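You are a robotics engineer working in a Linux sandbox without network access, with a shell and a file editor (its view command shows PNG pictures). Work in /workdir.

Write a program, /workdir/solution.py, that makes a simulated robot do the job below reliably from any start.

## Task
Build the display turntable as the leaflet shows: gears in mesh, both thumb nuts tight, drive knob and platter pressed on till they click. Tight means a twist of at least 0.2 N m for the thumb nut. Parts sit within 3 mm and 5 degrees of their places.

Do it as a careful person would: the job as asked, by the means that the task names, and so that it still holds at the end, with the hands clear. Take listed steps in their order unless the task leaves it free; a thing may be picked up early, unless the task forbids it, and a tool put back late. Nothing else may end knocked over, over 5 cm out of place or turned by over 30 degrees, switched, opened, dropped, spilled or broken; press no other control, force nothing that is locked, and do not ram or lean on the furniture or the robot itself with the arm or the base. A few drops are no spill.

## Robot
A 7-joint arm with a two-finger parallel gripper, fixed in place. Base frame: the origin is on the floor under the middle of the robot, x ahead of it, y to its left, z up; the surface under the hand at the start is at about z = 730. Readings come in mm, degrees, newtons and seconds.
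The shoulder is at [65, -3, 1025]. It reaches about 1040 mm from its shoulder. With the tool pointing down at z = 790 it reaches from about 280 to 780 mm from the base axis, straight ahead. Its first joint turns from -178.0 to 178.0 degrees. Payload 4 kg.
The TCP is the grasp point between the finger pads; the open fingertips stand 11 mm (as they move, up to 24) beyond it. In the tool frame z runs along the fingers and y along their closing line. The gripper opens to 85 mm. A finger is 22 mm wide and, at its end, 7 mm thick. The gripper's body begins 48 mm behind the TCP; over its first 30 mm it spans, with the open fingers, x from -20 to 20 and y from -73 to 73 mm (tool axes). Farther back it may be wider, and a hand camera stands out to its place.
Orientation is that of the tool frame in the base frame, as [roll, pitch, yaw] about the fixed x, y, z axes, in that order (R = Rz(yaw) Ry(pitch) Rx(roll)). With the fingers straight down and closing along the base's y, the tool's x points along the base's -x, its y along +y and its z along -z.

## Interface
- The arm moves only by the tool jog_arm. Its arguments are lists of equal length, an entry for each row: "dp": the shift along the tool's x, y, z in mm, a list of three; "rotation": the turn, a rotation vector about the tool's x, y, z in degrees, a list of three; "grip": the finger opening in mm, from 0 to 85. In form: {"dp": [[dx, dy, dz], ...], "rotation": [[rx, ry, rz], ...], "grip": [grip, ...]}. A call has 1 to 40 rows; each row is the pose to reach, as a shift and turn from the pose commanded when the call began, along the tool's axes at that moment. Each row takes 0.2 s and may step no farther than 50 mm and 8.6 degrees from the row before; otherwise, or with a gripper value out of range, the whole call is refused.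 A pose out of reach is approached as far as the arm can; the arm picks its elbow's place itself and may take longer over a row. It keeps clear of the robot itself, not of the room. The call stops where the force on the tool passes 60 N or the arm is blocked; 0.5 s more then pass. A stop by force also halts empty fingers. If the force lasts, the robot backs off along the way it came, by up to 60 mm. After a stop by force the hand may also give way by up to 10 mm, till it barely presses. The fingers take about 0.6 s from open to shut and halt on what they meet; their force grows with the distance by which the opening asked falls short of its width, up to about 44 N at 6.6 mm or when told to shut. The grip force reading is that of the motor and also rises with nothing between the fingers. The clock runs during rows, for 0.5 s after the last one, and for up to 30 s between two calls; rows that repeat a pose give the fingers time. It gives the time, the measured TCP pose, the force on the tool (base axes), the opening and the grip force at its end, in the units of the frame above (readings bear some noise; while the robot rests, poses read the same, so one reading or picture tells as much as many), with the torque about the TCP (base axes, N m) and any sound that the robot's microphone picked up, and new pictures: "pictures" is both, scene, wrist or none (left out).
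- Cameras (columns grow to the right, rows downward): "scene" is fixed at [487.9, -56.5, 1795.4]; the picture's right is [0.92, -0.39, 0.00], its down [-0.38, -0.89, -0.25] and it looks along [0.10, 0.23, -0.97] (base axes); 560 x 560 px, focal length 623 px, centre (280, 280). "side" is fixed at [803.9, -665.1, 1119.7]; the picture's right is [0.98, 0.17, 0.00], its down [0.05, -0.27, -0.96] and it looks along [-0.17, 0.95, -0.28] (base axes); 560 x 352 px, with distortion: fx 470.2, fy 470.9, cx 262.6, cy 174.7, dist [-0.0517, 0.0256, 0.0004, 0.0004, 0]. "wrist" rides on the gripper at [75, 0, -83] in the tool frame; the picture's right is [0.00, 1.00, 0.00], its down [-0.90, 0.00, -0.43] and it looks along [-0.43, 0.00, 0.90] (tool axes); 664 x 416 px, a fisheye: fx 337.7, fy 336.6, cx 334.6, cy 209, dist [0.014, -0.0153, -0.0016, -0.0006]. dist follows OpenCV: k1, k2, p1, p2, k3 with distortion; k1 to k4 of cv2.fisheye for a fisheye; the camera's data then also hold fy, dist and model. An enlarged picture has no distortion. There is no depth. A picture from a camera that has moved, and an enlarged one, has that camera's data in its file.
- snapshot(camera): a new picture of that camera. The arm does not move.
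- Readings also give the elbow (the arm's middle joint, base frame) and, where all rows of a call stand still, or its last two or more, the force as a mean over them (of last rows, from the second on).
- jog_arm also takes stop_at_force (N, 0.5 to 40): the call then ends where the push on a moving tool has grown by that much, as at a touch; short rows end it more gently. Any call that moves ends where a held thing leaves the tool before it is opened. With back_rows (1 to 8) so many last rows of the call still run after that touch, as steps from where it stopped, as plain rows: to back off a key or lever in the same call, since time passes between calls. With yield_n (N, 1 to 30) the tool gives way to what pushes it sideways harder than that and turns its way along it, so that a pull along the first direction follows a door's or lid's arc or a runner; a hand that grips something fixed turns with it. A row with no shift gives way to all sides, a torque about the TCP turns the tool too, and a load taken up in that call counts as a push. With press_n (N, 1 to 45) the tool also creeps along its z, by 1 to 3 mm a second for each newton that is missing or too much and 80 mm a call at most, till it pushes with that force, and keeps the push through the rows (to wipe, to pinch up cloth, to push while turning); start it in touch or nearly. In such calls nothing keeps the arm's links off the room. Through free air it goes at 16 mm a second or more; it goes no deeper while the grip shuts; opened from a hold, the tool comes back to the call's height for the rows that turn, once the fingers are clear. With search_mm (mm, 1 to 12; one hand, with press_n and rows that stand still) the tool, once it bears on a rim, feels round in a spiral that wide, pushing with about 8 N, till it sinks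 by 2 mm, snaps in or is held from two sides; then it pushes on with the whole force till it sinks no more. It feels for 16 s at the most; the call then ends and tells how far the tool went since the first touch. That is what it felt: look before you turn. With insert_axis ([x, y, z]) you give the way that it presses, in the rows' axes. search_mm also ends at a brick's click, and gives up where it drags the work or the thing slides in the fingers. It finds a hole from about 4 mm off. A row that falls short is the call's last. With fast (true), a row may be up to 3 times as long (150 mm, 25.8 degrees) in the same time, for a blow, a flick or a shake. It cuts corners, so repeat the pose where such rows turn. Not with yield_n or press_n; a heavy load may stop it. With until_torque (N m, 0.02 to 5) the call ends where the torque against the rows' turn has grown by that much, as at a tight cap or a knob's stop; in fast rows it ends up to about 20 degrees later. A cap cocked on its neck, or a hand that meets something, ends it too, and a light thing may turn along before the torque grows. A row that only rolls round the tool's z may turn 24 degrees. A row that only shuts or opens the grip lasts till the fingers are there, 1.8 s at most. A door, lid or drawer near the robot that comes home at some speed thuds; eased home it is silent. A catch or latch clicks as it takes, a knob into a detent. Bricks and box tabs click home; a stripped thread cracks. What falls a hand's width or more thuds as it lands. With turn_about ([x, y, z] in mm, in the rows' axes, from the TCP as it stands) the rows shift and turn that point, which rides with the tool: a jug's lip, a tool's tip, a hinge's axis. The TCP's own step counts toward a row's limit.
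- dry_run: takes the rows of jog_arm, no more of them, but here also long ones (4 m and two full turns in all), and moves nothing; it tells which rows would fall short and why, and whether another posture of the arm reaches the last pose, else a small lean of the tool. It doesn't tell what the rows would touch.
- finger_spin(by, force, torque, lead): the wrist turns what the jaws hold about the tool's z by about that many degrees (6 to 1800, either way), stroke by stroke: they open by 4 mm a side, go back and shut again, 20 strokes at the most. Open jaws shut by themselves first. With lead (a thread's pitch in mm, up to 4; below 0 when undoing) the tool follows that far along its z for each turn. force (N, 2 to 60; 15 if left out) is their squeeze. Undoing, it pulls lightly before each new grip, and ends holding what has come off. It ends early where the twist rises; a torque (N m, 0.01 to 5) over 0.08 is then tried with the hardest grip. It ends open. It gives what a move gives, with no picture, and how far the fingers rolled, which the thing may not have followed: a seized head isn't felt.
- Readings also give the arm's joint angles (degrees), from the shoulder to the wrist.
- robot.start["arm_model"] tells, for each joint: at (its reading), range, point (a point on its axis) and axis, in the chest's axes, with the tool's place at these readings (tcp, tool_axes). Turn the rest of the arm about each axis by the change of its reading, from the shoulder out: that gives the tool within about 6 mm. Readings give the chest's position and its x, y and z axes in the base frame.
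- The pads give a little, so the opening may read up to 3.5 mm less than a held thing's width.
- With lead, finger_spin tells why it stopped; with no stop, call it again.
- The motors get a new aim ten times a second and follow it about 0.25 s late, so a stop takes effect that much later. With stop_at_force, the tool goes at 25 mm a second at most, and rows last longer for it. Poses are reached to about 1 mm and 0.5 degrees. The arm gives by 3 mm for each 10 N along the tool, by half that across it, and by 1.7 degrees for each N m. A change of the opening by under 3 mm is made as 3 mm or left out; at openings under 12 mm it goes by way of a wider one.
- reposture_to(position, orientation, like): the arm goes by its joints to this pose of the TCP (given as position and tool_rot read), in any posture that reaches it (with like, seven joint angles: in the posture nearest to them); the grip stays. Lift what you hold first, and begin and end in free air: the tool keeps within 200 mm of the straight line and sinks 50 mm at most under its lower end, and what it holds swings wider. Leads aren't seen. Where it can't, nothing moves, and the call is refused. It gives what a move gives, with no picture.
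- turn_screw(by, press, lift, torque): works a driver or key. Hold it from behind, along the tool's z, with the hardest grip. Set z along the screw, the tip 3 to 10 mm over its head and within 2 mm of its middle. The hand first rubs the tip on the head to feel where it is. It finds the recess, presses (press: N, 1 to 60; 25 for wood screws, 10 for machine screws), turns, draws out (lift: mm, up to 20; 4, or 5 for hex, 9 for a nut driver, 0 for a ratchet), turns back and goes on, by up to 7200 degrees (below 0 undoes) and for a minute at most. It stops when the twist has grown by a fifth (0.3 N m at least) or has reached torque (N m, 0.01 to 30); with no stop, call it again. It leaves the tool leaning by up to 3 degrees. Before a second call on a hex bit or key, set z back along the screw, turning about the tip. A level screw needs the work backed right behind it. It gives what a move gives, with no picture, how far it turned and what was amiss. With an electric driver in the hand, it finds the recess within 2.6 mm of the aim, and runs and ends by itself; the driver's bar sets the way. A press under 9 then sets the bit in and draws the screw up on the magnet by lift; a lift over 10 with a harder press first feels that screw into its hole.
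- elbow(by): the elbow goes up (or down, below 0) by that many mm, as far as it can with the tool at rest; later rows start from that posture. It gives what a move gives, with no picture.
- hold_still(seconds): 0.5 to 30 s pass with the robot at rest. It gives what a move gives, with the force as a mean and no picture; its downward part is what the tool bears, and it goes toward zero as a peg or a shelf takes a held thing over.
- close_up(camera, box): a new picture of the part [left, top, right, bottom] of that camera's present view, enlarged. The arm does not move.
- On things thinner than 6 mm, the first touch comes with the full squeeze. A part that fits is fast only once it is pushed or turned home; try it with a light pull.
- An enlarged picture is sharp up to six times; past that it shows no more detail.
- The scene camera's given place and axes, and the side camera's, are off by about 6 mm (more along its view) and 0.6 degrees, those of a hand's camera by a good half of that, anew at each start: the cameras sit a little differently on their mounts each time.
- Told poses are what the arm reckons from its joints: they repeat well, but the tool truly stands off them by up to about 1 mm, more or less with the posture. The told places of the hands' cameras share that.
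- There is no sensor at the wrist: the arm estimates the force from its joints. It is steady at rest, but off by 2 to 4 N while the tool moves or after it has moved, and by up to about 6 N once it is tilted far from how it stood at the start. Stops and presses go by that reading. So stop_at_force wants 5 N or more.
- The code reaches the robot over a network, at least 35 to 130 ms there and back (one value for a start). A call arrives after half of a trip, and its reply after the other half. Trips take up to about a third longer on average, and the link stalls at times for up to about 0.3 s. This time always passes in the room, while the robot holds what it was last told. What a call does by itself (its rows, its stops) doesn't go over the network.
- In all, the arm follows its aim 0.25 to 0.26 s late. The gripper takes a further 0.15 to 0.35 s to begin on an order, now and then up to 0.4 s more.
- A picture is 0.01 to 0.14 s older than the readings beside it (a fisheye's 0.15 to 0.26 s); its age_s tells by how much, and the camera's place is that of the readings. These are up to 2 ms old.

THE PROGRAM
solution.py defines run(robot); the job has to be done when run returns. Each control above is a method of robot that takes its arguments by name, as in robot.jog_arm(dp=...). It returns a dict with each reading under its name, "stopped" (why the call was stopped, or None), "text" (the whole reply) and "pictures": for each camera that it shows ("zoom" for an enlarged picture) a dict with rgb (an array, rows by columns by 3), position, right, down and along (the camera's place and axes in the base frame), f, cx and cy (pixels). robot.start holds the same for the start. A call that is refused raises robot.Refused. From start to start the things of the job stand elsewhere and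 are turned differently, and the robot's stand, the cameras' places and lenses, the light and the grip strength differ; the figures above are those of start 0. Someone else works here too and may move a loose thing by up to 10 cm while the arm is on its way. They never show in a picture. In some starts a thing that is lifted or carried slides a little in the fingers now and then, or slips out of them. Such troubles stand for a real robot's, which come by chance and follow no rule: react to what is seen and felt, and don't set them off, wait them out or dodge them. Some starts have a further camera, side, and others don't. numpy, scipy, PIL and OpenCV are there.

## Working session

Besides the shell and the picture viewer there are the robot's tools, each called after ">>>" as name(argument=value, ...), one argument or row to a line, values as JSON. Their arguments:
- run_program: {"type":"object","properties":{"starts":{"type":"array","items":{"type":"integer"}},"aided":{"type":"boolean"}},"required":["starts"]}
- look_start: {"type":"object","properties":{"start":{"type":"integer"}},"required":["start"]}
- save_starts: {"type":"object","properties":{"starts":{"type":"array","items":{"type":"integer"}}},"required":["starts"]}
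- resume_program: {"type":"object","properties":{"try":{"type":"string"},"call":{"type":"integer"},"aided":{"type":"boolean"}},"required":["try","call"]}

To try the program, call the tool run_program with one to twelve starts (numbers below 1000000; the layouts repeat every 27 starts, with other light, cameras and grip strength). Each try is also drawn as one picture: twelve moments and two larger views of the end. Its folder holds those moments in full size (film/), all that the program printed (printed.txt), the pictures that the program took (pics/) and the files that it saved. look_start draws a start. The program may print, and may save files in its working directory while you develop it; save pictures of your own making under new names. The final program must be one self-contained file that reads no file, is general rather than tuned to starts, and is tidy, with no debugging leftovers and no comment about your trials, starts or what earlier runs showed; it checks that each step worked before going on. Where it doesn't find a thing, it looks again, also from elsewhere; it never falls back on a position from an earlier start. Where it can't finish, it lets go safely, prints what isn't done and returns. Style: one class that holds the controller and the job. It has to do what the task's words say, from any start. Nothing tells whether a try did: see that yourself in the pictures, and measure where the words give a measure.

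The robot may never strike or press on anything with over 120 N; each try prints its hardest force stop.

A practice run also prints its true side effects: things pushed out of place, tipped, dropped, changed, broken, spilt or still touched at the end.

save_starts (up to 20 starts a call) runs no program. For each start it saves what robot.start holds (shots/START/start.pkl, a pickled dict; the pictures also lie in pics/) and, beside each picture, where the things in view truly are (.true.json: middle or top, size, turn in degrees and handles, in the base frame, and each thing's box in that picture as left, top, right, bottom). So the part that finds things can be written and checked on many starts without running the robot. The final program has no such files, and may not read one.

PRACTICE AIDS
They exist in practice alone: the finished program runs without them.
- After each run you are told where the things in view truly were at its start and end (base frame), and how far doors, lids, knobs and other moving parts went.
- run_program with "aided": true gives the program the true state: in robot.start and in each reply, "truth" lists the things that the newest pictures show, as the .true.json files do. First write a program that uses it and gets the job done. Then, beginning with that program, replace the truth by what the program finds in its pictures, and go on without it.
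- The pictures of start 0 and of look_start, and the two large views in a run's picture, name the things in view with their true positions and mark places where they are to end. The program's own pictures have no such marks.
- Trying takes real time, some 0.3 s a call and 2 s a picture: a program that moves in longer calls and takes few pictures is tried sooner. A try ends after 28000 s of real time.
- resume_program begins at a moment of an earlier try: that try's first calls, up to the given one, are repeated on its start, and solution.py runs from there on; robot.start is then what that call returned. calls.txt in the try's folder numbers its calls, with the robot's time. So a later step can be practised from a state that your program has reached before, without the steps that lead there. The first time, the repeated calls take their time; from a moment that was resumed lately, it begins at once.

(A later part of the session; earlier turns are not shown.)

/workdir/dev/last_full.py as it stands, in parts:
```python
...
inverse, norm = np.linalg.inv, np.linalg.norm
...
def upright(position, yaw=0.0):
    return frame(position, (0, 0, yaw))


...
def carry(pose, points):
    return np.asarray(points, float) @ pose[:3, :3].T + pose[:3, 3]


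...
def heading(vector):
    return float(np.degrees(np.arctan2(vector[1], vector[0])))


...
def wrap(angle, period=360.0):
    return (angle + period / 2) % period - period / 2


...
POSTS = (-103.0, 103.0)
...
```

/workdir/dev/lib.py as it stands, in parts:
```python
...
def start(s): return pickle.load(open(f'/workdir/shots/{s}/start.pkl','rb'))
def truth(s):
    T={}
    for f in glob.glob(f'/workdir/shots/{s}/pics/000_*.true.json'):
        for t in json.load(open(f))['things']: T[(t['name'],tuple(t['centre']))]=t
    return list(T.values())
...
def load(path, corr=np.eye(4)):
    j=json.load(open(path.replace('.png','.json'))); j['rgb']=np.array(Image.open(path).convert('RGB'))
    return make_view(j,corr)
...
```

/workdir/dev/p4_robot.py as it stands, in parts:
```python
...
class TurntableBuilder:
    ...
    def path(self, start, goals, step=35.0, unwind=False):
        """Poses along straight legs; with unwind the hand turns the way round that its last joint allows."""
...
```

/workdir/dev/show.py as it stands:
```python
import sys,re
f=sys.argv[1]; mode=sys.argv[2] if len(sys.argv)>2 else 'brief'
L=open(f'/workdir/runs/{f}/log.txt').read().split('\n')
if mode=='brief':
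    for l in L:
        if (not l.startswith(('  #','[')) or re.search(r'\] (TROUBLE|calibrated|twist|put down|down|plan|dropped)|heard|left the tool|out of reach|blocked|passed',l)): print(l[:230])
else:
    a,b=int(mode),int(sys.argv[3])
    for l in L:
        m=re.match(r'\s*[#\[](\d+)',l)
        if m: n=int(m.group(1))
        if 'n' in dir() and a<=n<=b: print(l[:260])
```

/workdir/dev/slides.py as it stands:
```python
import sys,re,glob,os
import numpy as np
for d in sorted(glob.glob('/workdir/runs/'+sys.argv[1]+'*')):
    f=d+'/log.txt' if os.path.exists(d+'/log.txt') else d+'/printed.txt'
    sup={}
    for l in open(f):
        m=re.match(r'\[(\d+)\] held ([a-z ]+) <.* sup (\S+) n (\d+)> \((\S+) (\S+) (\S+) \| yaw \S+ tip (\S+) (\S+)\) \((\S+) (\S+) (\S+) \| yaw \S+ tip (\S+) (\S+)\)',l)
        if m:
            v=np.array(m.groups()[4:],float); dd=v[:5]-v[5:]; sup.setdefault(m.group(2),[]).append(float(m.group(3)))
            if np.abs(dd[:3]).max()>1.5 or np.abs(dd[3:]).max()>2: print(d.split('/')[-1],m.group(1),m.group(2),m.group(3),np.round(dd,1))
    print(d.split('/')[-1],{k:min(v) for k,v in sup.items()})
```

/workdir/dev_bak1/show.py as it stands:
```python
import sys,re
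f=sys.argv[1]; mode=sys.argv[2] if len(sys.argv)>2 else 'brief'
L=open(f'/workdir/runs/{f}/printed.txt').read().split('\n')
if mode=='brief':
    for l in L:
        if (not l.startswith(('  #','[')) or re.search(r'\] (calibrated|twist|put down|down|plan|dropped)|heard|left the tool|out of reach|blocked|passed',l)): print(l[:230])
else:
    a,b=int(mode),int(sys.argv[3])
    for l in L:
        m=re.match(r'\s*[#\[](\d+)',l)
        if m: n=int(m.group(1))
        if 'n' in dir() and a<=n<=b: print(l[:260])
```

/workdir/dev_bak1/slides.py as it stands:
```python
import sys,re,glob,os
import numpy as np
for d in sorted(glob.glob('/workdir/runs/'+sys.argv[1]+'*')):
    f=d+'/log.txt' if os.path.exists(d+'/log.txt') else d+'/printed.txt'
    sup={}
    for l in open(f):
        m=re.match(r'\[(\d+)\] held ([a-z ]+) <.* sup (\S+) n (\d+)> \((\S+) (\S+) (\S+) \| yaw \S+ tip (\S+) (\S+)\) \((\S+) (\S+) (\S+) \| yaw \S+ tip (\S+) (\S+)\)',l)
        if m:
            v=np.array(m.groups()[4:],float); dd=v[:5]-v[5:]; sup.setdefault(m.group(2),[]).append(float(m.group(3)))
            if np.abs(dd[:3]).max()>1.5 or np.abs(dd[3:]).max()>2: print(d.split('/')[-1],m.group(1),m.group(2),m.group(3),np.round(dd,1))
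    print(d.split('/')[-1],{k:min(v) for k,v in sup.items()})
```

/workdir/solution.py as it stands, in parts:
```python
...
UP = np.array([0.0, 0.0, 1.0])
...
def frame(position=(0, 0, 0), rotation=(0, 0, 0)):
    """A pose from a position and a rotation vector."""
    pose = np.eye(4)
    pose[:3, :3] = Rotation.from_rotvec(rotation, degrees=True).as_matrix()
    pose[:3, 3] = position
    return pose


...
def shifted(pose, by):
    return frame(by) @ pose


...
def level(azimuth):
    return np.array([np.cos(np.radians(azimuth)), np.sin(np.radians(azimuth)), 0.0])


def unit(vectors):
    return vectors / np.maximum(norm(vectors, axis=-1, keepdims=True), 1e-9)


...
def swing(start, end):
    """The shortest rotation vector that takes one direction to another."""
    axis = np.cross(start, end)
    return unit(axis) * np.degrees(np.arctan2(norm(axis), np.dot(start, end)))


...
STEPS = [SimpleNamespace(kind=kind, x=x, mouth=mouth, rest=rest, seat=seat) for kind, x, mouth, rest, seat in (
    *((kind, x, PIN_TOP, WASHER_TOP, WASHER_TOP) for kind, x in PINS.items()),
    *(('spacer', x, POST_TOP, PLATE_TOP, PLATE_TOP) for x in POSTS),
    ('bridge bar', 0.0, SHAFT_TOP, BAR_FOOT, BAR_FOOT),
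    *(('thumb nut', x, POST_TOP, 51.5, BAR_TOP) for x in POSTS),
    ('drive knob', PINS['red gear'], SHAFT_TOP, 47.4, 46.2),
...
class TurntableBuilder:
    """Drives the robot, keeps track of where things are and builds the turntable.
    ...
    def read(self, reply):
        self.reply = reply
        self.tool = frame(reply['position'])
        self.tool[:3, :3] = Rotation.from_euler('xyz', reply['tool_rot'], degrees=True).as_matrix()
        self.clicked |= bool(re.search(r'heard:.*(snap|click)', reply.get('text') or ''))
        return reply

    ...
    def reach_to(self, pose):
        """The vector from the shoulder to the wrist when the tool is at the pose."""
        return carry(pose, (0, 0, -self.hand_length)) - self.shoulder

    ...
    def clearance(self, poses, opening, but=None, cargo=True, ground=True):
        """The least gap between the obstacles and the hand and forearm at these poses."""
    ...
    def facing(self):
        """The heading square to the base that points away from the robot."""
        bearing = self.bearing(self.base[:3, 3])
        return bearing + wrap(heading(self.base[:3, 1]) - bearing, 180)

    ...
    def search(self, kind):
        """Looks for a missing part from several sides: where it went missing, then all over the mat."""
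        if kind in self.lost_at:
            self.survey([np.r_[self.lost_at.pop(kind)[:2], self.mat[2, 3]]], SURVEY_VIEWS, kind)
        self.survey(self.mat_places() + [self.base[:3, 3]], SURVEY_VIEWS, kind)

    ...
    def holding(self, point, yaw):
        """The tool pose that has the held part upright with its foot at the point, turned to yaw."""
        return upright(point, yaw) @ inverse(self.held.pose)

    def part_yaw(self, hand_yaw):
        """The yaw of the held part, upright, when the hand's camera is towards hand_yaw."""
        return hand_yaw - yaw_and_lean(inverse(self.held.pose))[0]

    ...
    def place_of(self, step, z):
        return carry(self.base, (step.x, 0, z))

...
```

>>> run_program(
  starts=[1,2,3,4,6,7],
)

```text
start 1: the program ran to its end; ended at 929 s after 344 calls; force stops 0; side effects: none; picture: runs/015_start1/film.png
truly, at the start (base frame, mm): turntable base middle [529.0, 418.0, 760.0], turned 134.0 degrees; red gear middle [208.0, 521.0, 754.0], turned 60.0 degrees; yellow gear middle [364.0, 698.0, 742.0], turned -113.0 degrees; white gear middle [366.0, 547.0, 754.0], turned 24.0 degrees; bridge bar middle [434.0, 352.0, 736.0], turned -40.0 degrees; spacer middle [304.0, 465.0, 743.0], turned -72.0 degrees; spacer middle [286.0, 564.0, 743.0], turned -30.0 degrees; model mount middle [665.0, 308.0, 765.0], turned 40.0 degrees; thumb nut middle [737.0, 294.0, 738.0], turned 176.0 degrees; thumb nut middle [537.0, 234.0, 738.0], turned 47.0 degrees; drive knob middle [619.0, 78.0, 742.0], turned -156.0 degrees; platter middle [630.0, 205.0, 743.0], turned -47.0 degrees; yellow lead middle [121.0, 694.0, 732.0]
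truly, at the end (base frame, mm): turntable base middle [528.0, 418.0, 760.0], turned 134.0 degrees; red gear middle [568.0, 377.0, 768.0], turned -58.0 degrees; yellow gear middle [543.0, 402.0, 756.0], turned 154.0 degrees; white gear middle [508.0, 439.0, 768.0], turned 8.0 degrees; bridge bar middle [529.0, 418.0, 771.0], turned 134.0 degrees; spacer middle [600.0, 344.0, 755.0], turned -136.0 degrees; spacer middle [457.0, 492.0, 755.0], turned -62.0 degrees; model mount middle [509.0, 439.0, 817.0], turned 72.0 degrees; thumb nut middle [457.0, 492.0, 782.0], turned 64.0 degrees; thumb nut middle [600.0, 344.0, 782.0], turned -52.0 degrees; drive knob middle [568.0, 377.0, 788.0], turned -166.0 degrees; platter middle [508.0, 439.0, 789.0], turned -23.0 degrees; leaflet middle [632.0, 554.0, 865.0], turned -45.0 degrees
The turntable is built.

start 2: the program ran to its end; ended at 880 s after 326 calls; force stops 0; side effects: none; picture: runs/015_start2/film.png
truly, at the start (base frame, mm): turntable base middle [451.0, 238.0, 760.0], turned -42.0 degrees; red gear middle [280.0, 261.0, 754.0], turned 110.0 degrees; yellow gear middle [299.0, 155.0, 742.0], turned 120.0 degrees; white gear middle [278.0, 421.0, 754.0], turned -72.0 degrees; bridge bar middle [408.0, 158.0, 736.0], turned -45.0 degrees; spacer middle [210.0, 360.0, 743.0], turned -171.0 degrees; spacer middle [382.0, 563.0, 743.0], turned 134.0 degrees; model mount middle [754.0, 155.0, 765.0], turned 93.0 degrees; thumb nut middle [513.0, 38.0, 738.0], turned 23.0 degrees; thumb nut middle [618.0, -97.0, 736.0], turned 8.0 degrees; drive knob middle [584.0, -1.0, 742.0], turned 101.0 degrees; platter middle [693.0, 58.0, 743.0], turned -119.0 degrees; leaflet middle [597.0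, 377.0, 865.0], turned -45.0 degrees
truly, at the end (base frame, mm): turntable base middle [451.0, 238.0, 760.0], turned -42.0 degrees; red gear middle [409.0, 276.0, 768.0], turned 45.0 degrees; yellow gear middle [435.0, 252.0, 756.0], turned 61.0 degrees; white gear middle [472.0, 218.0, 768.0], turned -87.0 degrees; bridge bar middle [451.0, 237.0, 771.0], turned -42.0 degrees; spacer middle [375.0, 307.0, 755.0], turned 122.0 degrees; spacer middle [527.0, 168.0, 755.0], turned 90.0 degrees; model mount middle [473.0, 218.0, 817.0], turned 158.0 degrees; thumb nut middle [375.0, 307.0, 782.0], turned -48.0 degrees; thumb nut middle [527.0, 169.0, 782.0], turned 44.0 degrees; drive knob middle [409.0, 276.0, 788.0], turned 104.0 degrees; platter middle [472.0, 218.0, 789.0], turned -76.0 degrees; leaflet middle [597.0, 377.0, 865.0], turned -45.0 degrees
The turntable is built.

start 3: the program ran to its end; ended at 1020 s after 410 calls; force stops 0; side effects: none; picture: runs/015_start3/film.png
truly, at the start (base frame, mm): turntable base middle [595.0, 405.0, 760.0], turned -36.0 degrees; red gear middle [485.0, 664.0, 754.0], turned 180.0 degrees; yellow gear middle [345.0, 473.0, 742.0], turned 42.0 degrees; white gear middle [424.0, 333.0, 754.0], turned 64.0 degrees; bridge bar middle [527.0, 332.0, 736.0], turned -45.0 degrees; spacer middle [423.0, 487.0, 743.0], turned -68.0 degrees; spacer middle [378.0, 422.0, 743.0], turned -131.0 degrees; model mount middle [875.0, 305.0, 765.0], turned 152.0 degrees; thumb nut middle [559.0, 224.0, 738.0], turned 163.0 degrees; thumb nut middle [659.0, 231.0, 738.0], turned 45.0 degrees; drive knob middle [612.0, 171.0, 742.0], turned -83.0 degrees; platter middle [815.0, 205.0, 743.0],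 turned -137.0 degrees
truly, at the end (base frame, mm): turntable base middle [595.0, 405.0, 760.0], turned -36.0 degrees; red gear middle [549.0, 439.0, 768.0], turned 136.0 degrees; yellow gear middle [578.0, 418.0, 756.0], turned -18.0 degrees; white gear middle [618.0, 388.0, 768.0], turned 78.0 degrees; bridge bar middle [595.0, 405.0, 771.0], turned -36.0 degrees; spacer middle [679.0, 345.0, 755.0], turned -55.0 degrees; spacer middle [512.0, 466.0, 755.0], turned -175.0 degrees; model mount middle [618.0, 388.0, 817.0], turned 139.0 degrees; thumb nut middle [512.0, 466.0, 782.0], turned -102.0 degrees; thumb nut middle [678.0, 345.0, 782.0], turned 51.0 degrees; drive knob middle [549.0, 439.0, 788.0], turned -91.0 degrees; platter middle [618.0, 388.0, 789.0], turned -96.0 degrees; leaflet middle [726.0, 529.0, 865.0], turned -44.0 degrees
there is no free way for the hand; trying again
there is no free way for the hand; trying again
the platter has slipped out of the fingers; trying again
the fingers have not closed on the platter; trying again
The turntable is built.

start 4: the program ran to its end; ended at 943 s after 354 calls; force stops 0; side effects: none; picture: runs/015_start4/film.png
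truly, at the start (base frame, mm): turntable base middle [516.0, 141.0, 760.0], turned -85.0 degrees; red gear middle [436.0, 382.0, 754.0], turned 170.0 degrees; yellow gear middle [377.0, 494.0, 741.0], turned -52.0 degrees; white gear middle [572.0, 405.0, 754.0], turned -67.0 degrees; bridge bar middle [384.0, 172.0, 736.0], turned 79.0 degrees; spacer middle [342.0, 401.0, 743.0], turned 50.0 degrees; spacer middle [486.0, 431.0, 743.0], turned -116.0 degrees; model mount middle [500.0, -167.0, 765.0], turned 159.0 degrees; thumb nut middle [617.0, -192.0, 738.0], turned 152.0 degrees; thumb nut middle [682.0, -142.0, 738.0], turned 156.0 degrees; drive knob middle [406.0, -81.0, 742.0], turned -129.0 degrees; platter middle [510.0, -72.0, 743.0], turned -87.0 degrees; leaflet middle [688.0, 112.0, 865.0], turned -91.0 degrees; yellow lead middle [425.0, 605.0, 732.0]
truly, at the end (base frame, mm): turntable base middle [516.0, 141.0, 760.0], turned -85.0 degrees; red gear middle [511.0, 197.0, 768.0], turned 55.0 degrees; yellow gear middle [514.0, 162.0, 756.0], turned -179.0 degrees; white gear middle [518.0, 112.0, 768.0], turned -105.0 degrees; bridge bar middle [515.0, 141.0, 771.0], turned -85.0 degrees; spacer middle [507.0, 243.0, 755.0], turned -72.0 degrees; spacer middle [525.0, 38.0, 755.0], turned -153.0 degrees; model mount middle [518.0, 112.0, 817.0], turned -174.0 degrees; thumb nut middle [507.0, 243.0, 782.0], turned -123.0 degrees; thumb nut middle [525.0, 38.0, 782.0], turned 136.0 degrees; drive knob middle [511.0, 197.0, 788.0], turned -161.0 degrees; platter middle [518.0, 112.0, 789.0], turned -72.0 degrees; leaflet middle [688.0, 112.0, 865.0], turned -91.0 degrees
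the yellow gear has slipped out of the fingers; trying again
the thumb nut has slipped out of the fingers; trying again
The turntable is built.

start 6: the program ran to its end; ended at 972 s after 357 calls; force stops 0; side effects: none; picture: runs/015_start6/film.png
truly, at the start (base frame, mm): turntable base middle [601.0, 340.0, 760.0], turned -41.0 degrees; red gear middle [323.0, 507.0, 754.0], turned 88.0 degrees; yellow gear middle [490.0, 666.0, 742.0], turned 177.0 degrees; white gear middle [395.0, 444.0, 754.0], turned 77.0 degrees; bridge bar middle [539.0, 256.0, 736.0], turned 130.0 degrees; spacer middle [415.0, 251.0, 743.0], turned 125.0 degrees; spacer middle [387.0, 337.0, 743.0], turned 77.0 degrees; model mount middle [941.0, 225.0, 765.0], turned 49.0 degrees; thumb nut middle [647.0, 133.0, 738.0], turned 74.0 degrees; thumb nut middle [719.0, 6.0, 738.0], turned -14.0 degrees; drive knob middle [773.0, 81.0, 742.0], turned 82.0 degrees; platter middle [747.0, 196.0, 743.0], turned -45.0 degrees; yellow lead middle [227.0, 587.0, 732.0]; yellow plug middle [328.0, 660.0, 736.0], turned -45.0 degrees; yellow plug middle [299.0, 688.0, 736.0], turned -45.0 degrees; blue lead middle [152.0, 661.0, 732.0]
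truly, at the end (base frame, mm): turntable base middle [600.0, 340.0, 760.0], turned -41.0 degrees; red gear middle [557.0, 377.0, 768.0], turned -24.0 degrees; yellow gear middle [584.0, 354.0, 756.0], turned 93.0 degrees; white gear middle [622.0, 321.0, 768.0], turned 73.0 degrees; bridge bar middle [601.0, 340.0, 771.0], turned -41.0 degrees; spacer middle [523.0, 408.0, 755.0], turned 94.0 degrees; spacer middle [679.0, 273.0, 755.0], turned 74.0 degrees; model mount middle [622.0, 321.0, 817.0], turned 84.0 degrees; thumb nut middle [522.0, 408.0, 782.0], turned 91.0 degrees; thumb nut middle [679.0, 273.0, 782.0], turned 90.0 degrees; drive knob middle [557.0, 377.0, 788.0], turned 81.0 degrees; platter middle [622.0, 321.0, 789.0], turned -11.0 degrees; leaflet middle [726.0, 461.0, 865.0], turned -45.0 degrees
The turntable is built.

start 7: the program ran to its end; ended at 933 s after 352 calls; force stops 0; side effects: none; picture: runs/015_start7/film.png
truly, at the start (base frame, mm): turntable base middle [592.0, 338.0, 760.0], turned -43.0 degrees; red gear middle [491.0, 489.0, 754.0], turned 17.0 degrees; yellow gear middle [305.0, 471.0, 742.0], turned 28.0 degrees; white gear middle [467.0, 680.0, 754.0], turned -173.0 degrees; bridge bar middle [483.0, 324.0, 736.0], turned 136.0 degrees; spacer middle [302.0, 394.0, 743.0], turned -24.0 degrees; spacer middle [344.0, 407.0, 743.0], turned 155.0 degrees; model mount middle [632.0, 159.0, 765.0], turned 22.0 degrees; thumb nut middle [667.0, 97.0, 738.0], turned 99.0 degrees; thumb nut middle [648.0, 31.0, 738.0], turned -36.0 degrees; drive knob middle [471.0, 226.0, 742.0], turned -163.0 degrees; platter middle [788.0, 124.0, 743.0], turned -43.0 degrees; yellow lead middle [191.0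, 623.0, 732.0]
truly, at the end (base frame, mm): turntable base middle [591.0, 338.0, 760.0], turned -43.0 degrees; red gear middle [549.0, 377.0, 768.0], turned -86.0 degrees; yellow gear middle [576.0, 353.0, 756.0], turned 92.0 degrees; white gear middle [613.0, 318.0, 768.0], turned 173.0 degrees; bridge bar middle [591.0, 337.0, 771.0], turned -43.0 degrees; spacer middle [516.0, 408.0, 755.0], turned -65.0 degrees; spacer middle [668.0, 268.0, 755.0], turned 148.0 degrees; model mount middle [612.0, 318.0, 817.0], turned 54.0 degrees; thumb nut middle [667.0, 268.0, 782.0], turned 41.0 degrees; thumb nut middle [516.0, 408.0, 782.0], turned 71.0 degrees; drive knob middle [549.0, 377.0, 788.0], turned 169.0 degrees; platter middle [613.0, 318.0, 789.0], turned -8.0 degrees; leaflet middle [703.0, 483.0, 865.0], turned -45.0 degrees
The turntable is built.
```

```bash
cd /workdir; python3 dev/show.py 015_start3 | cut -c1-200; echo; python3 dev/show.py 015_start4 | grep -B2 -A3 TROUBLE | cut -c1-200; grep -h twist runs/015*/log.txt | grep -v '#' | tr '\n' ' '; python3 dev/slides.py 015
```

```text
  #4 elbow by=300 -> [402.5, 116.0, 1012.4] F[0.5, 0.3, -0.2] Tz0.09 w85.0 q[-8, 12, -32, 102, 7, 68, 154] t4.3 ['out of reach, approached as far as the arm can: row 1']
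[18] calibrated (-2.12 -0.31 -2.12 | yaw -0.37 tip -0.25 -0.17) [0.17, -0.25, -0.37] (595.33 404.65 731.90 | yaw -36.24 tip 0.00 0.00) 0.28
[41] plan white gear (424.23 332.54 732.08 | yaw -40.97 tip 0.00 0.00) 42.40 0 44.87 34
[57] down (28.49 0.32 13.75 | yaw 7.18 tip 0.10 0.10)
[62] plan yellow gear (344.40 472.41 732.23 | yaw -48.41 tip 0.00 0.00) 58.95 0 24.21 34
[78] down (-21.34 0.12 13.49 | yaw -67.80 tip 0.00 -0.00)
[83] plan red gear (485.11 663.64 732.05 | yaw -59.89 tip 0.00 0.00) 27.36 16 14.19 34
[93] put down (376.75 542.86 731.65 | yaw -27.17 tip -0.27 -0.08)
[96] plan red gear (376.75 542.86 731.90 | yaw -27.17 tip 0.00 -0.00) 59.74 0 34.25 34
[112] down (-57.14 0.39 13.24 | yaw -67.59 tip -0.03 0.09)
[117] plan spacer (378.22 421.73 731.61 | yaw -45.00 tip 0.00 0.00) 52.96 0 30.64 34
[133] down (-102.86 -0.29 11.84 | yaw -53.05 tip -0.00 -0.00)
[138] plan spacer (423.62 486.39 731.53 | yaw -45.00 tip 0.00 0.00) 53.22 0 34.58 34
[154] down (102.73 0.14 11.85 | yaw -8.32 tip -0.10 -0.10)
[159] plan bridge bar (527.59 331.44 732.20 | yaw -45.11 tip 0.00 0.00) -45.11 0 20.62 48
[175] down (-0.71 0.45 35.38 | yaw 0.13 tip 0.08 0.05)
[180] plan thumb nut (559.23 223.60 732.16 | yaw -45.00 tip 0.00 0.00) 24.13 0 24.65 42
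[196] down (-102.86 -0.25 50.96 | yaw 110.57 tip 0.05 -0.01)
[211] twist 0.46 43.56
[214] plan thumb nut (658.33 230.17 732.22 | yaw -45.00 tip 0.00 0.00) 21.04 0 36.32 42
[222] TROUBLE there is no free way for the hand
[225] put down (641.80 242.18 731.15 | yaw -43.70 tip 0.03 0.16)
[228] plan thumb nut (641.80 242.18 731.90 | yaw -43.70 tip 0.00 -0.00) 22.60 0 34.27 42
[236] TROUBLE there is no free way for the hand
[239] put down (641.94 241.65 731.31 | yaw -43.69 tip 0.26 -0.63)
[242] plan thumb nut (641.94 241.65 731.90 | yaw -43.69 tip 0.00 -0.00) 22.55 0 33.93 42
[258] down (103.30 -0.53 50.77 | yaw 23.18 tip 0.07 -0.02)
[273] twist 0.39 43.87
[276] plan drive knob (611.74 170.13 731.82 | yaw -45.00 tip 0.00 0.00) 17.14 0 40.59 52
[292] down (-57.29 0.19 47.29 | yaw -17.15 tip -0.01 0.10)
  #297 jog_arm dp=4 grip=0.00 -> [548.6, 438.5, 803.4] F[-2.9, -2.7, 17.0] Tz-0.15 w35.3 q[43, 60, 4, 52, -4, 67, -31] t847.6 ['heard: snap']
[303] plan platter (815.31 204.62 731.69 | yaw -45.00 tip 0.00 0.00) 15.16 16 43.78 40
[313] put down (660.47 190.21 732.34 | yaw -42.60 tip 0.00 0.00)
[316] plan platter (660.47 190.21 731.90 | yaw -42.60 tip 0.00 -0.00) 17.58 0 44.76 40
  #323 jog_arm dp=9 grip=0.00 -> [659.7, 189.6, 808.4] F[-0.7, 0.6, -1.0] Tz-0.06 w0.0 q[18, 56, 1, 61, -1, 63, 1] t890.5 ['stopped in row 6: the held thing left the tool; the commanded pose is ']
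[323] TROUBLE the platter has slipped out of the fingers
[329] plan platter (659.85 190.25 731.88 | yaw -45.00 tip 0.00 0.00) 17.60 0 44.74 40
[336] TROUBLE the fingers have not closed on the platter
[339] plan platter (660.24 190.32 732.25 | yaw -45.00 tip 0.00 0.00) 17.59 0 45.10 40
[343] plan platter (601.95 229.62 732.07 | yaw -45.00 tip 0.00 0.00) 22.96 0 44.93 40
[359] down (28.77 0.42 47.72 | yaw 21.94 tip 0.00 0.10)
  #367 jog_arm dp=4 grip=0.00 -> [618.8, 388.1, 808.3] F[-5.5, -3.5, 23.7] Tz-0.09 w23.4 q[32, 64, -8, 44, 7, 72, 16] t950.1 ['heard: snap']
[373] plan model mount (875.28 304.81 732.15 | yaw -45.00 tip 0.00 0.00) 65.50 48 18.42 48
  #382 elbow by=300 -> [860.5, 271.9, 846.9] F[-0.4, 2.9, 0.2] Tz-0.13 w31.8 q[-3, 78, -37, 31, -9, 52, 71] t972.2 ['out of reach, approached as far as the arm can: row 1']
[384] put down (658.88 189.65 732.46 | yaw -92.75 tip -0.01 -0.51)
[387] plan model mount (658.88 189.65 731.90 | yaw -92.75 tip 0.00 -0.00) 17.57 0 41.36 48
[403] down (28.99 0.13 52.14 | yaw -20.65 tip -0.10 0.00)


[60] plan yellow gear (376.59 494.52 731.12 | yaw -96.95 tip -0.00 2.83) 57.37 0 43.98 34
  #67 jog_arm dp=9 grip=0.00 -> [377.1, 497.4, 814.7] F[0.5, -0.3, -2.2] Tz0.03 w0.0 q[54, 53, -9, 67, 10, 64, -6] t115.8 ['stopped in row 6: the held thing left the tool; the commanded pose is ']
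[67] TROUBLE the yellow gear has slipped out of the fingers
[73] plan yellow gear (377.32 496.52 731.30 | yaw -101.26 tip -0.00 2.83) 57.42 0 44.16 34
[89] down (-20.99 0.34 14.09 | yaw -138.79 tip -0.12 -0.02)
[94] plan red gear (435.60 382.66 731.71 | yaw -99.51 tip 0.00 0.00) 45.53 0 45.83 34
--
[228] plan thumb nut (574.63 -154.40 731.69 | yaw -19.34 tip 0.00 -0.00) -16.70 0 22.63 42
  #235 jog_arm dp=9 grip=0.00 -> [575.7, -154.1, 833.7] F[-0.1, -0.1, -2.8] Tz0.02 w0.0 q[-3, 44, 24, 85, -20, 55, 16] t592.1 ['stopped in row 7: the held thing left the tool; the commanded pose is ']
[235] TROUBLE the thumb nut has slipped out of the fingers
[241] plan thumb nut (576.50 -149.65 731.70 | yaw -90.15 tip 0.00 0.00) -16.16 0 18.80 42
[258] down (102.51 -0.27 50.87 | yaw -74.19 tip 0.10 -0.08)
  #262 elbow by=300 -> [524.7, 38.0, 839.6] F[1.3, -0.7, -1.5] Tz-0.02 w35.3 q[17, 36, 19, 100, -14, 47, -77] t627.4 ['out of reach, approached as far as the arm can: row 1']
[215] twist 0.41 43.48 [262] twist 0.51 43.77 [213] twist 0.64 43.78 [248] twist 0.30 43.73 [211] twist 0.46 43.56 [273] twist 0.39 43.87 [211] twist 0.38 43.77 [274] twist 0.53 43.76 [215] twist 0.56 43.51 [249] twist 0.35 43.83 [219] twist 0.46 43.70 [253] twist 0.24 43.55 [258] twist 0.32 43.38 015_start1 {'white gear': 0.74, 'yellow gear': 0.9, 'red gear': 0.77, 'spacer': 0.9, 'bridge bar': 0.97, 'thumb nut': 0.96, 'drive knob': 0.83, 'platter': 0.9, 'model mount': 0.88}
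015_start2 225 thumb nut 0.95 [-1.2 -0.1  2.3  0.   0. ]
015_start2 {'white gear': 0.81, 'yellow gear': 0.9, 'red gear': 0.78, 'spacer': 0.9, 'bridge bar': 0.99, 'thumb nut': 0.93, 'drive knob': 0.95, 'platter': 0.86, 'model mount': 0.9}
015_start3 {'white gear': 0.73, 'yellow gear': 0.79, 'red gear': 0.71, 'spacer': 0.77, 'bridge bar': 0.85, 'thumb nut': 0.96, 'drive knob': 0.89, 'platter': 0.85, 'model mount': 0.82}
015_start4 146 spacer 0.86 [ 0.6  0.  -2.2  0.1  0. ]
015_start4 292 drive knob 0.96 [ 0.4  0.3 -2.5 -0.4  0.2]
015_start4 {'white gear': 0.83, 'yellow gear': 0.92, 'red gear': 0.78, 'spacer': 0.86, 'bridge bar': 0.98, 'thumb nut': 0.91, 'drive knob': 0.89, 'platter': 0.86, 'model mount': 0.92}
015_start6 71 yellow gear 0.88 [-2.1  0.3  6.2 -2.2 -0.2]
015_start6 {'white gear': 0.69, 'yellow gear': 0.85, 'red gear': 0.77, 'spacer': 0.93, 'bridge bar': 0.94, 'thumb nut': 0.95, 'drive knob': 0.83, 'platter': 0.89, 'model mount': 0.83}
015_start7 175 bridge bar 1.00 [0.2 0.1 2.1 0.  0. ]
015_start7 {'white gear': 0.81, 'yellow gear': 0.94, 'red gear': 0.75, 'spacer': 0.86, 'bridge bar': 0.99, 'thumb nut': 0.95, 'drive knob': 0.92, 'platter': 0.86, 'model mount': 0.92}
```

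```bash
cd /workdir; python3 dev/show.py 015_start3 214 246; echo; python3 dev/show.py 015_start4 144 158;  python3 dev/show.py 015_start6 66 82
```

```text
[214] part thumb nut <(511.76 465.59 775.70 | yaw -36.17 tip 0.00 0.00) sup 0.97 n 113> 1.00 0.97
[214] plan thumb nut (658.33 230.17 732.22 | yaw -45.00 tip 0.00 0.00) 21.04 0 36.32 42
  #215 jog_arm dp=11 grip=42.00 -> [658.3, 229.8, 838.9] F[0.3, 0.0, -0.9] Tz-0.25 w42.7 q[20, 56, -3, 55, 2, 69, -1] t546.7 
[216] part thumb nut <(658.81 230.88 732.18 | yaw -45.00 tip 0.00 0.00) sup 0.94 n 117> 1.00 0.94
  #218 jog_arm dp=3 grip=42.00 -> [658.5, 231.3, 791.0] F[0.0, -0.6, -0.3] Tz-0.19 w42.7 q[20, 59, -3, 57, 2, 64, -1] t549.3 
  #219 jog_arm dp=10 grip=42.00 stop_at_force=9 -> [658.7, 230.7, 758.5] F[-0.5, -0.4, -0.7] Tz-0.12 w42.7 q[20, 62, -3, 58, 2, 60, -1] t551.9 
  #220 jog_arm dp=3 grip=0.00 -> [658.8, 230.8, 758.8] F[-0.4, -0.4, -0.7] Tz-0.14 w24.1 q[20, 62, -3, 58, 2, 60, -1] t553.5 
  #221 jog_arm dp=9 grip=0.00 -> [658.4, 230.2, 839.2] F[0.0, -0.2, -1.6] Tz-0.13 w24.1 q[20, 56, -3, 55, 2, 69, -1] t555.8 
[222] held thumb nut <(657.92 230.26 811.75 | yaw -45.01 tip 1.25 0.63) sup 0.98 n 96> (-0.43 -0.18 27.45 | yaw 66.01 tip -1.39 0.24) (0.04 0.00 26.62 | yaw 66.00 tip 0.00 0.10)
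[222] TROUBLE there is no free way for the hand
  #223 jog_arm dp=3 grip=0.00 -> [658.4, 230.2, 839.0] F[-0.1, -0.1, -1.6] Tz-0.13 w24.1 q[20, 56, -3, 55, 2, 69, -1] t557.4 
  #224 jog_arm dp=8 grip=0.00 -> [641.2, 241.8, 789.0] F[-0.4, -0.6, 0.2] Tz-0.14 w24.1 q[21, 57, -3, 64, 3, 59, -2] t559.8 
  #225 jog_arm dp=18 grip=0.00 stop_at_force=9 -> [641.7, 241.9, 758.6] F[-0.5, -0.9, 2.1] Tz-0.16 w24.1 q[21, 59, -3, 64, 3, 55, -2] t564.0 
[225] put down (641.80 242.18 731.15 | yaw -43.70 tip 0.03 0.16)
  #226 jog_arm dp=2 grip=0.00 -> [641.8, 241.9, 758.6] F[0.0, -0.7, -0.2] Tz-0.16 w24.1 q[21, 59, -3, 64, 3, 55, -2] t564.9 
  #227 jog_arm dp=3 grip=42.00 -> [641.7, 241.9, 758.6] F[-0.2, -0.7, -0.6] Tz-0.17 w42.3 q[21, 59, -3, 64, 3, 55, -2] t566.5 
  #228 jog_arm dp=5 grip=42.00 -> [641.3, 241.5, 832.8] F[-0.1, -0.9, -0.6] Tz-0.12 w42.3 q[21, 54, -3, 62, 3, 64, -2] t568.1 
[228] plan thumb nut (641.80 242.18 731.90 | yaw -43.70 tip 0.00 -0.00) 22.60 0 34.27 42
  #229 jog_arm dp=4 grip=42.00 -> [641.5, 241.3, 838.7] F[0.1, -0.9, -1.5] Tz-0.21 w42.3 q[21, 54, -3, 60, 3, 66, -2] t569.5 
[230] part thumb nut <(642.19 242.08 731.91 | yaw -43.70 tip 0.00 0.00) sup 0.93 n 117> 1.00 0.93
  #232 jog_arm dp=3 grip=42.00 -> [642.2, 242.6, 790.7] F[0.5, 0.9, 0.3] Tz-0.16 w42.3 q[21, 58, -3, 60, 3, 62, -2] t572.2 
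  #233 jog_arm dp=10 grip=42.00 stop_at_force=9 -> [642.3, 242.8, 758.3] F[0.4, 0.1, 0.4] Tz-0.01 w42.3 q[21, 60, -3, 61, 3, 59, -2] t574.8 
  #234 jog_arm dp=3 grip=0.00 -> [642.4, 242.9, 758.5] F[0.1, 0.0, 0.4] Tz-0.1 w24.1 q[21, 60, -3, 61, 3, 59, -2] t576.4 
  #235 jog_arm dp=9 grip=0.00 -> [642.2, 242.5, 838.5] F[0.4, 0.1, -0.9] Tz-0.19 w24.1 q[21, 55, -3, 58, 3, 68, -1] t578.8 
[236] held thumb nut <(640.97 241.89 811.23 | yaw -43.71 tip 1.03 0.12) sup 0.97 n 99> (-1.18 -0.06 27.28 | yaw 66.50 tip -0.60 -0.58) (-0.33 0.00 26.60 | yaw 66.50 tip 0.40 -0.30)
[236] TROUBLE there is no free way for the hand
  #237 jog_arm dp=3 grip=0.00 -> [642.1, 242.4, 838.4] F[0.4, 0.1, -0.9] Tz-0.19 w24.1 q[21, 55, -3, 58, 3, 68, -1] t580.3 
  #238 jog_arm dp=7 grip=0.00 -> [642.8, 243.2, 789.2] F[-0.8, -0.1, -0.7] Tz0.0 w24.1 q[22, 58, -3, 61, 3, 61, -2] t582.5 
  #239 jog_arm dp=18 grip=0.00 stop_at_force=9 -> [642.8, 241.9, 758.6] F[0.1, -0.3, 1.9] Tz-0.06 w24.1 q[21, 60, -3, 63, 3, 57, -1] t586.7 
[239] put down (641.94 241.65 731.31 | yaw -43.69 tip 0.26 -0.63)
  #240 jog_arm dp=2 grip=0.00 -> [642.8, 241.9, 758.7] F[0.5, -0.1, 0.7] Tz-0.05 w24.1 q[21, 60, -3, 63, 3, 57, -1] t587.7 
  #241 jog_arm dp=3 grip=42.00 -> [642.7, 241.9, 758.7] F[0.3, -0.2, 0.1] Tz-0.05 w42.3 q[21, 60, -3, 63, 3, 57, -1] t589.2 
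  #242 jog_arm dp=5 grip=42.00 -> [642.4, 241.8, 832.3] F[0.3, -0.3, -1.7] Tz-0.12 w42.3 q[21, 54, -3, 60, 3, 65, -1] t591.0 
[242] plan thumb nut (641.94 241.65 731.90 | yaw -43.69 tip 0.00 -0.00) 22.55 0 33.93 42
  #243 jog_arm dp=4 grip=42.00 -> [641.4, 241.3, 838.8] F[-0.1, -0.4, -1.5] Tz-0.16 w42.3 q[21, 54, -3, 59, 3, 67, -1] t592.4 
[244] part thumb nut <(642.43 241.89 732.08 | yaw -43.69 tip 0.00 0.00) sup 0.93 n 117> 1.00 0.93
  #246 jog_arm dp=3 grip=42.00 -> [642.6, 241.5, 790.9] F[0.1, 0.3, -0.2] Tz-0.16 w42.3 q[21, 58, -3, 61, 3, 61, -1] t595.2 

[144] held spacer <(485.54 432.13 812.20 | yaw -90.00 tip -0.00 -0.00) sup 0.91 n 69> (0.17 -0.06 27.70 | yaw 135.50 tip 0.10 -0.00) (0.40 0.00 27.92 | yaw 135.50 tip 0.10 -0.00)
  #145 jog_arm dp=27 grip=0.00 -> [469.8, 33.7, 837.3] F[0.8, 2.8, -1.0] Tz0.12 w16.8 q[4, 30, -1, 110, 1, 40, 0] t252.5 
[146] held spacer <(470.53 33.86 811.76 | yaw -130.20 tip -0.23 -0.07) sup 0.86 n 66> (0.75 -0.05 25.54 | yaw 135.50 tip 0.24 0.05) (0.17 -0.06 27.70 | yaw 135.50 tip 0.10 -0.00)
[147] base <(516.50 141.44 731.69 | yaw -84.95 tip 0.00 0.00) sup 0.86 n 269>
  #148 jog_arm dp=3 grip=0.00 -> [524.9, 39.3, 826.6] F[-1.1, 0.8, -2.5] Tz0.13 w16.8 q[4, 36, -1, 100, 1, 44, 0] t254.0 
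  #149 jog_arm dp=4 grip=0.00 -> [525.1, 38.8, 820.3] F[-0.4, -0.3, -1.8] Tz0.1 w16.8 q[4, 37, -1, 100, 1, 43, 0] t255.4 
[150] held spacer <(525.55 38.91 794.73 | yaw -130.20 tip -0.23 -0.07) sup 0.87 n 67> (0.45 -0.02 25.57 | yaw 135.50 tip 0.24 0.05) (0.75 -0.05 25.54 | yaw 135.50 tip 0.24 0.05)
[150] hover (102.93 -0.01 63.03 | yaw -45.25 tip 0.05 -0.24)
  #151 jog_arm dp=3 grip=0.00 -> [525.0, 38.8, 820.3] F[-0.4, -0.3, -1.9] Tz0.1 w16.8 q[4, 37, -1, 100, 1, 43, 0] t256.7 
  #152 jog_arm dp=38 grip=0.00 stop_at_force=9 -> [525.6, 38.9, 769.4] F[-2.3, -0.7, 5.5] Tz0.26 w16.8 q[4, 43, -1, 102, 1, 36, 0] t264.9 
[152] down (102.87 0.49 12.13 | yaw -45.25 tip 0.05 -0.24)
  #153 jog_arm dp=2 grip=0.00 -> [525.6, 38.9, 769.5] F[-0.5, -0.6, -1.0] Tz0.26 w16.8 q[4, 42, -1, 102, 1, 35, 0] t265.8 
  #154 jog_arm dp=3 grip=27.00 -> [525.6, 38.9, 769.5] F[-0.5, -0.6, -1.2] Tz0.27 w26.9 q[4, 42, -1, 102, 1, 35, 0] t267.4 
  #155 jog_arm dp=5 grip=27.00 -> [526.2, 39.1, 833.7] F[-0.7, -0.4, -3.9] Tz-0.01 w26.9 q[4, 36, -1, 100, 1, 45, 0] t268.9 
  #156 jog_arm dp=5 grip=27.00 -> [480.7, 34.7, 833.5] F[0.3, -0.5, -2.6] Tz0.1 w26.9 q[4, 32, -1, 108, 1, 40, 0] t270.5 
[157] part spacer <(525.75 38.88 743.80 | yaw -84.95 tip 0.00 0.00) sup 0.94 n 104> 0.79 0.94
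[157] plan bridge bar (383.97 172.02 731.83 | yaw 79.22 tip 0.00 0.00) 79.22 0 39.00 48
  #158 jog_arm dp=14 grip=48.00 -> [384.1, 172.3, 836.9] F[1.3, -0.6, -2.0] Tz0.07 w47.9 q[12, 28, -22, 118, 17, 37, 34] t274.0 
[66] part model mount <(491.75 668.36 732.08 | yaw -44.78 tip 0.00 0.00) sup 0.53 n 139> 1.00 0.53
  #67 jog_arm dp=3 grip=34.00 -> [491.0, 666.8, 798.6] F[0.0, 0.0, 1.2] Tz-0.03 w34.3 q[57, 72, 0, 29, 0, 63, 0] t120.6 
  #68 jog_arm dp=10 grip=34.00 stop_at_force=9 -> [491.0, 667.0, 766.1] F[-1.3, -1.2, 1.9] Tz0.04 w34.3 q[57, 74, 0, 31, 0, 59, 0] t123.2 
  #69 jog_arm dp=3 grip=0.00 -> [491.1, 667.1, 766.5] F[-1.5, -1.2, 2.6] Tz0.1 w16.8 q[57, 74, 0, 31, 0, 59, 0] t124.9 
  #70 jog_arm dp=10 grip=0.00 -> [489.3, 664.5, 851.5] F[-3.3, 0.1, 1.2] Tz-0.15 w16.4 q[57, 69, 0, 26, 0, 69, 0] t127.5 
[71] held yellow gear <(488.66 662.69 808.74 | yaw -47.85 tip 1.43 1.82) sup 0.88 n 72> (-13.65 0.30 40.57 | yaw 104.47 tip -18.09 -0.41) (-11.51 0.00 34.34 | yaw 104.59 tip -15.89 -0.19)
  #72 jog_arm dp=16 grip=0.00 -> [424.3, 522.6, 804.8] F[-2.0, -0.2, -0.2] Tz-0.01 w16.4 q[55, 47, 0, 85, 0, 30, 0] t131.9 
  #73 jog_arm dp=18 grip=0.00 stop_at_force=9 -> [425.0, 522.6, 774.6] F[-2.3, -1.0, 4.6] Tz0.14 w16.4 q[55, 50, 0, 86, 0, 26, 0] t136.2 
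[73] put down (425.18 522.21 731.80 | yaw -49.82 tip 0.32 -0.09)
  #74 jog_arm dp=2 grip=0.00 -> [424.5, 521.8, 774.6] F[-1.6, 0.5, 1.1] Tz0.01 w16.4 q[55, 50, 0, 86, 0, 26, 0] t137.2 
  #75 jog_arm dp=3 grip=34.00 -> [424.8, 522.3, 774.8] F[-1.7, 0.1, 0.6] Tz-0.01 w33.6 q[55, 50, 0, 86, 0, 26, 0] t138.9 
  #76 jog_arm dp=4 grip=34.00 -> [424.7, 521.9, 834.6] F[-1.3, 1.9, 1.2] Tz-0.18 w33.6 q[55, 44, 0, 84, 0, 33, 0] t140.3 
[76] plan yellow gear (425.18 522.21 731.65 | yaw -49.82 tip 0.00 -0.00) 55.02 0 45.82 34
  #77 jog_arm dp=6 grip=34.00 -> [425.0, 522.4, 845.7] F[-2.0, 1.9, 0.1] Tz-0.03 w33.6 q[55, 55, 0, 56, 0, 69, 0] t142.2 
[78] part yellow gear <(424.84 521.65 731.64 | yaw -49.82 tip 0.00 0.00) sup 0.88 n 137> 1.00 1.00
  #80 jog_arm dp=3 grip=34.00 -> [424.8, 521.5, 797.8] F[-2.6, -0.1, 0.1] Tz0.02 w33.6 q[55, 58, 0, 59, 0, 63, 0] t147.7 
  #81 jog_arm dp=10 grip=34.00 stop_at_force=9 -> [424.6, 521.0, 765.7] F[-0.9, 2.1, -0.8] Tz0.01 w33.6 q[55, 60, 0, 60, 0, 60, 0] t150.3 
  #82 jog_arm dp=3 grip=0.00 -> [424.7, 521.0, 765.8] F[-0.9, 2.3, -0.6] Tz0.01 w16.4 q[55, 60, 0, 60, 0, 60, 0] t152.1 
```

```bash
cd /workdir; cat > dev/t6.py <<'EOF'
import sys; sys.path.insert(0,'dev')
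from lib import *
for s in range(20):
    st=start(s); m=st['arm_model']; sh=np.array([*m['point'][0][:2],m['point'][1][2]])+st['chest position']
    T=truth(s); t=[t for t in T if t['name']=='turntable base']
    if not t: print(s,'none'); continue
    t=t[0]; b=upright((*t['centre'][:2],732),t['yaw'])
    out=[]
    for x in POSTS:
        out.append([int(norm(carry(b,(x,0,z+27+309.5))-sh)) for z in (44,63,78)])
    print(s,np.round(sh),out, 'facing-bearing',int(wrap(t['yaw']+90-heading(b[:3,3]-sh),180)))
EOF
python3 dev/t6.py
```

```text
0 [  60.    0. 1025.] [[716, 718, 721], [599, 602, 604]] facing-bearing 35
1 [  60.    0. 1025.] [[646, 649, 652], [638, 641, 644]] facing-bearing 2
2 [  60.    0. 1025.] [[448, 452, 455], [504, 508, 511]] facing-bearing 16
3 [  60.    0. 1025.] [[654, 657, 659], [713, 715, 718]] facing-bearing 16
4 [  60.    0. 1025.] [[516, 520, 523], [474, 478, 482]] facing-bearing -12
5 [  60.    0. 1025.] [[570, 573, 576], [615, 618, 621]] facing-bearing 13
6 [  60.    0. 1025.] [[623, 626, 628], [681, 684, 686]] facing-bearing 16
7 [  60.    0. 1025.] [[618, 621, 624], [669, 672, 674]] facing-bearing 14
8 [  60.   -0. 1025.] [[623, 626, 629], [647, 650, 652]] facing-bearing 6
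9 [  60.   -0. 1025.] [[580, 583, 586], [567, 570, 573]] facing-bearing -3
10 [  60.    0. 1025.] [[592, 595, 598], [538, 541, 544]] facing-bearing 15
11 [  60.    0. 1025.] [[573, 576, 579], [583, 586, 589]] facing-bearing 2
12 [  60.    0. 1025.] [[549, 552, 555], [636, 639, 642]] facing-bearing 25
13 [  60.    0. 1025.] [[626, 629, 632], [602, 605, 608]] facing-bearing -6
14 [  60.    0. 1025.] [[572, 575, 578], [574, 577, 580]] facing-bearing 0
15 [  60.    0. 1025.] [[610, 613, 616], [622, 625, 628]] facing-bearing 3
16 [  60.   -0. 1025.] [[619, 622, 625], [686, 688, 691]] facing-bearing 19
17 [  60.   -0. 1025.] [[628, 631, 633], [694, 696, 699]] facing-bearing 19
18 [  60.    0. 1025.] [[670, 672, 675], [694, 697, 699]] facing-bearing 6
19 [  60.    0. 1025.] [[643, 646, 649], [693, 696, 698]] facing-bearing 14
```

```bash
cd /workdir; grep -E '\] (bench|leaflet|calibrated|find base)' runs/015_start3/log.txt; cat > dev/t7.py <<'EOF'
import pickle,numpy as np,os,sys
os.chdir('/tmp')
exec(open('/workdir/solution.py').read())
class R: start=pickle.load(open('/workdir/shots/3/start.pkl','rb'))
b=TurntableBuilder(R())
import re
L=open('/workdir/runs/015_start3/log.txt').read()
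num=r'\((\S+) (\S+) (\S+) \| yaw (\S+) tip'
def P(m): v=[float(x) for x in m]; return upright(v[:3],v[3])
mat=P(re.search(r'bench '+num,L).groups()); guess=P(re.findall(r'find base scene <'+num,L)[-1]); b.base=upright((595.33,404.65,731.9),-36.24)
b.mat=shifted(mat,(b.base-guess)[:3,3]*(1,1,0)); b.leaflet=P(re.search(r'leaflet <'+num,L).groups())
b.fitted=STEPS[:7]; step=STEPS[7]
for tip in ((-1.39,0.24),(-0.6,-0.58),(0,0)):
    pose=frame((-0.43,-0.18,27.45),(180,0,0))@upright((0,0,0),-66)
    pose[:3,:3]=(frame(rotation=swing(-UP,-unit(np.array([np.radians(tip[0]),np.radians(tip[1]),1]))))@pose)[:3,:3]
    b.held=SimpleNamespace(kind='thumb nut',pose=pose)
    print(tip)
    for turn in range(-105,106,15):
        yaw=b.part_yaw(b.facing()+turn)
        poses=[b.holding(b.place_of(step,z),yaw) for z in (step.seat,step.mouth+20)]
        hover=shifted(poses[1],-level(b.facing()+turn)*55)
        print('  ',turn,[int(norm(b.reach_to(p))) for p in poses+[hover]],round(b.clearance(poses,35,cargo=False),1),round(b.clearance([hover],24),1))
EOF
python3 dev/t7.py
```

```text
[1] bench (653.50 418.50 732.00 | yaw -45.00 tip 0.00 -0.00) <(672.39 461.85 732.00 | yaw -44.34 tip 0.00 0.00) sup 0.83 n 65>
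[3] find base scene <(607.15 404.42 733.87 | yaw -36.28 tip 0.00 0.00) sup 0.86 n 384>
[18] calibrated (-2.12 -0.31 -2.12 | yaw -0.37 tip -0.25 -0.17) [0.17, -0.25, -0.37] (595.33 404.65 731.90 | yaw -36.24 tip 0.00 0.00) 0.28
[20] leaflet <(659.12 459.75 731.90 | yaw -44.38 tip 0.00 0.00) sup 0.55 n 56>
(-1.39, 0.24)
   -105 [710, 714, 708] 4.7 21.4
   -90 [708, 713, 692] 5.8 19.5
   -75 [706, 711, 678] 4.7 21.5
   -60 [705, 710, 667] 4.2 28.2
   -45 [705, 710, 659] 4.2 34.1
   -30 [705, 710, 656] 4.1 38.0
   -15 [705, 710, 657] 4.2 41.2
   0 [706, 711, 662] 4.2 42.3
   15 [708, 712, 672] 4.2 41.1
   30 [709, 714, 685] 4.2 39.4
   45 [711, 716, 700] 4.2 38.7
   60 [713, 718, 716] 4.2 39.7
   75 [715, 720, 732] 4.7 41.8
   90 [717, 722, 747] 5.8 42.9
   105 [719, 723, 759] 4.7 41.8
(-0.6, -0.58)
   -105 [715, 720, 713] 4.6 21.4
   -90 [714, 719, 698] 5.7 19.5
   -75 [713, 718, 685] 4.5 21.5
   -60 [712, 717, 673] 4.0 28.1
   -45 [711, 716, 665] 4.0 34.1
   -30 [710, 715, 661] 4.0 38.0
   -15 [709, 714, 660] 4.0 41.2
   0 [708, 713, 664] 4.0 42.3
   15 [708, 713, 672] 4.0 41.1
   30 [708, 713, 683] 4.0 39.4
   45 [708, 713, 696] 4.1 38.7
   60 [709, 714, 711] 4.1 39.7
   75 [710, 715, 726] 4.6 41.8
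   90 [711, 716, 740] 5.7 42.9
   105 [712, 717, 753] 4.5 41.8
(0, 0)
   -105 [712, 717, 710] 4.7 21.4
   -90 [712, 717, 696] 5.8 19.5
   -75 [713, 717, 684] 4.8 21.5
   -60 [713, 718, 674] 4.3 28.3
   -45 [713, 718, 667] 4.3 34.1
   -30 [713, 718, 664] 4.3 38.0
   -15 [713, 718, 664] 4.3 41.2
   0 [713, 718, 669] 4.3 42.3
   15 [713, 718, 677] 4.3 41.1
   30 [713, 718, 688] 4.3 39.4
   45 [713, 718, 701] 4.3 38.7
   60 [713, 718, 715] 4.3 39.7
   75 [713, 717, 729] 4.7 41.8
   90 [712, 717, 742] 5.8 42.9
   105 [712, 717, 753] 4.8 41.8
```

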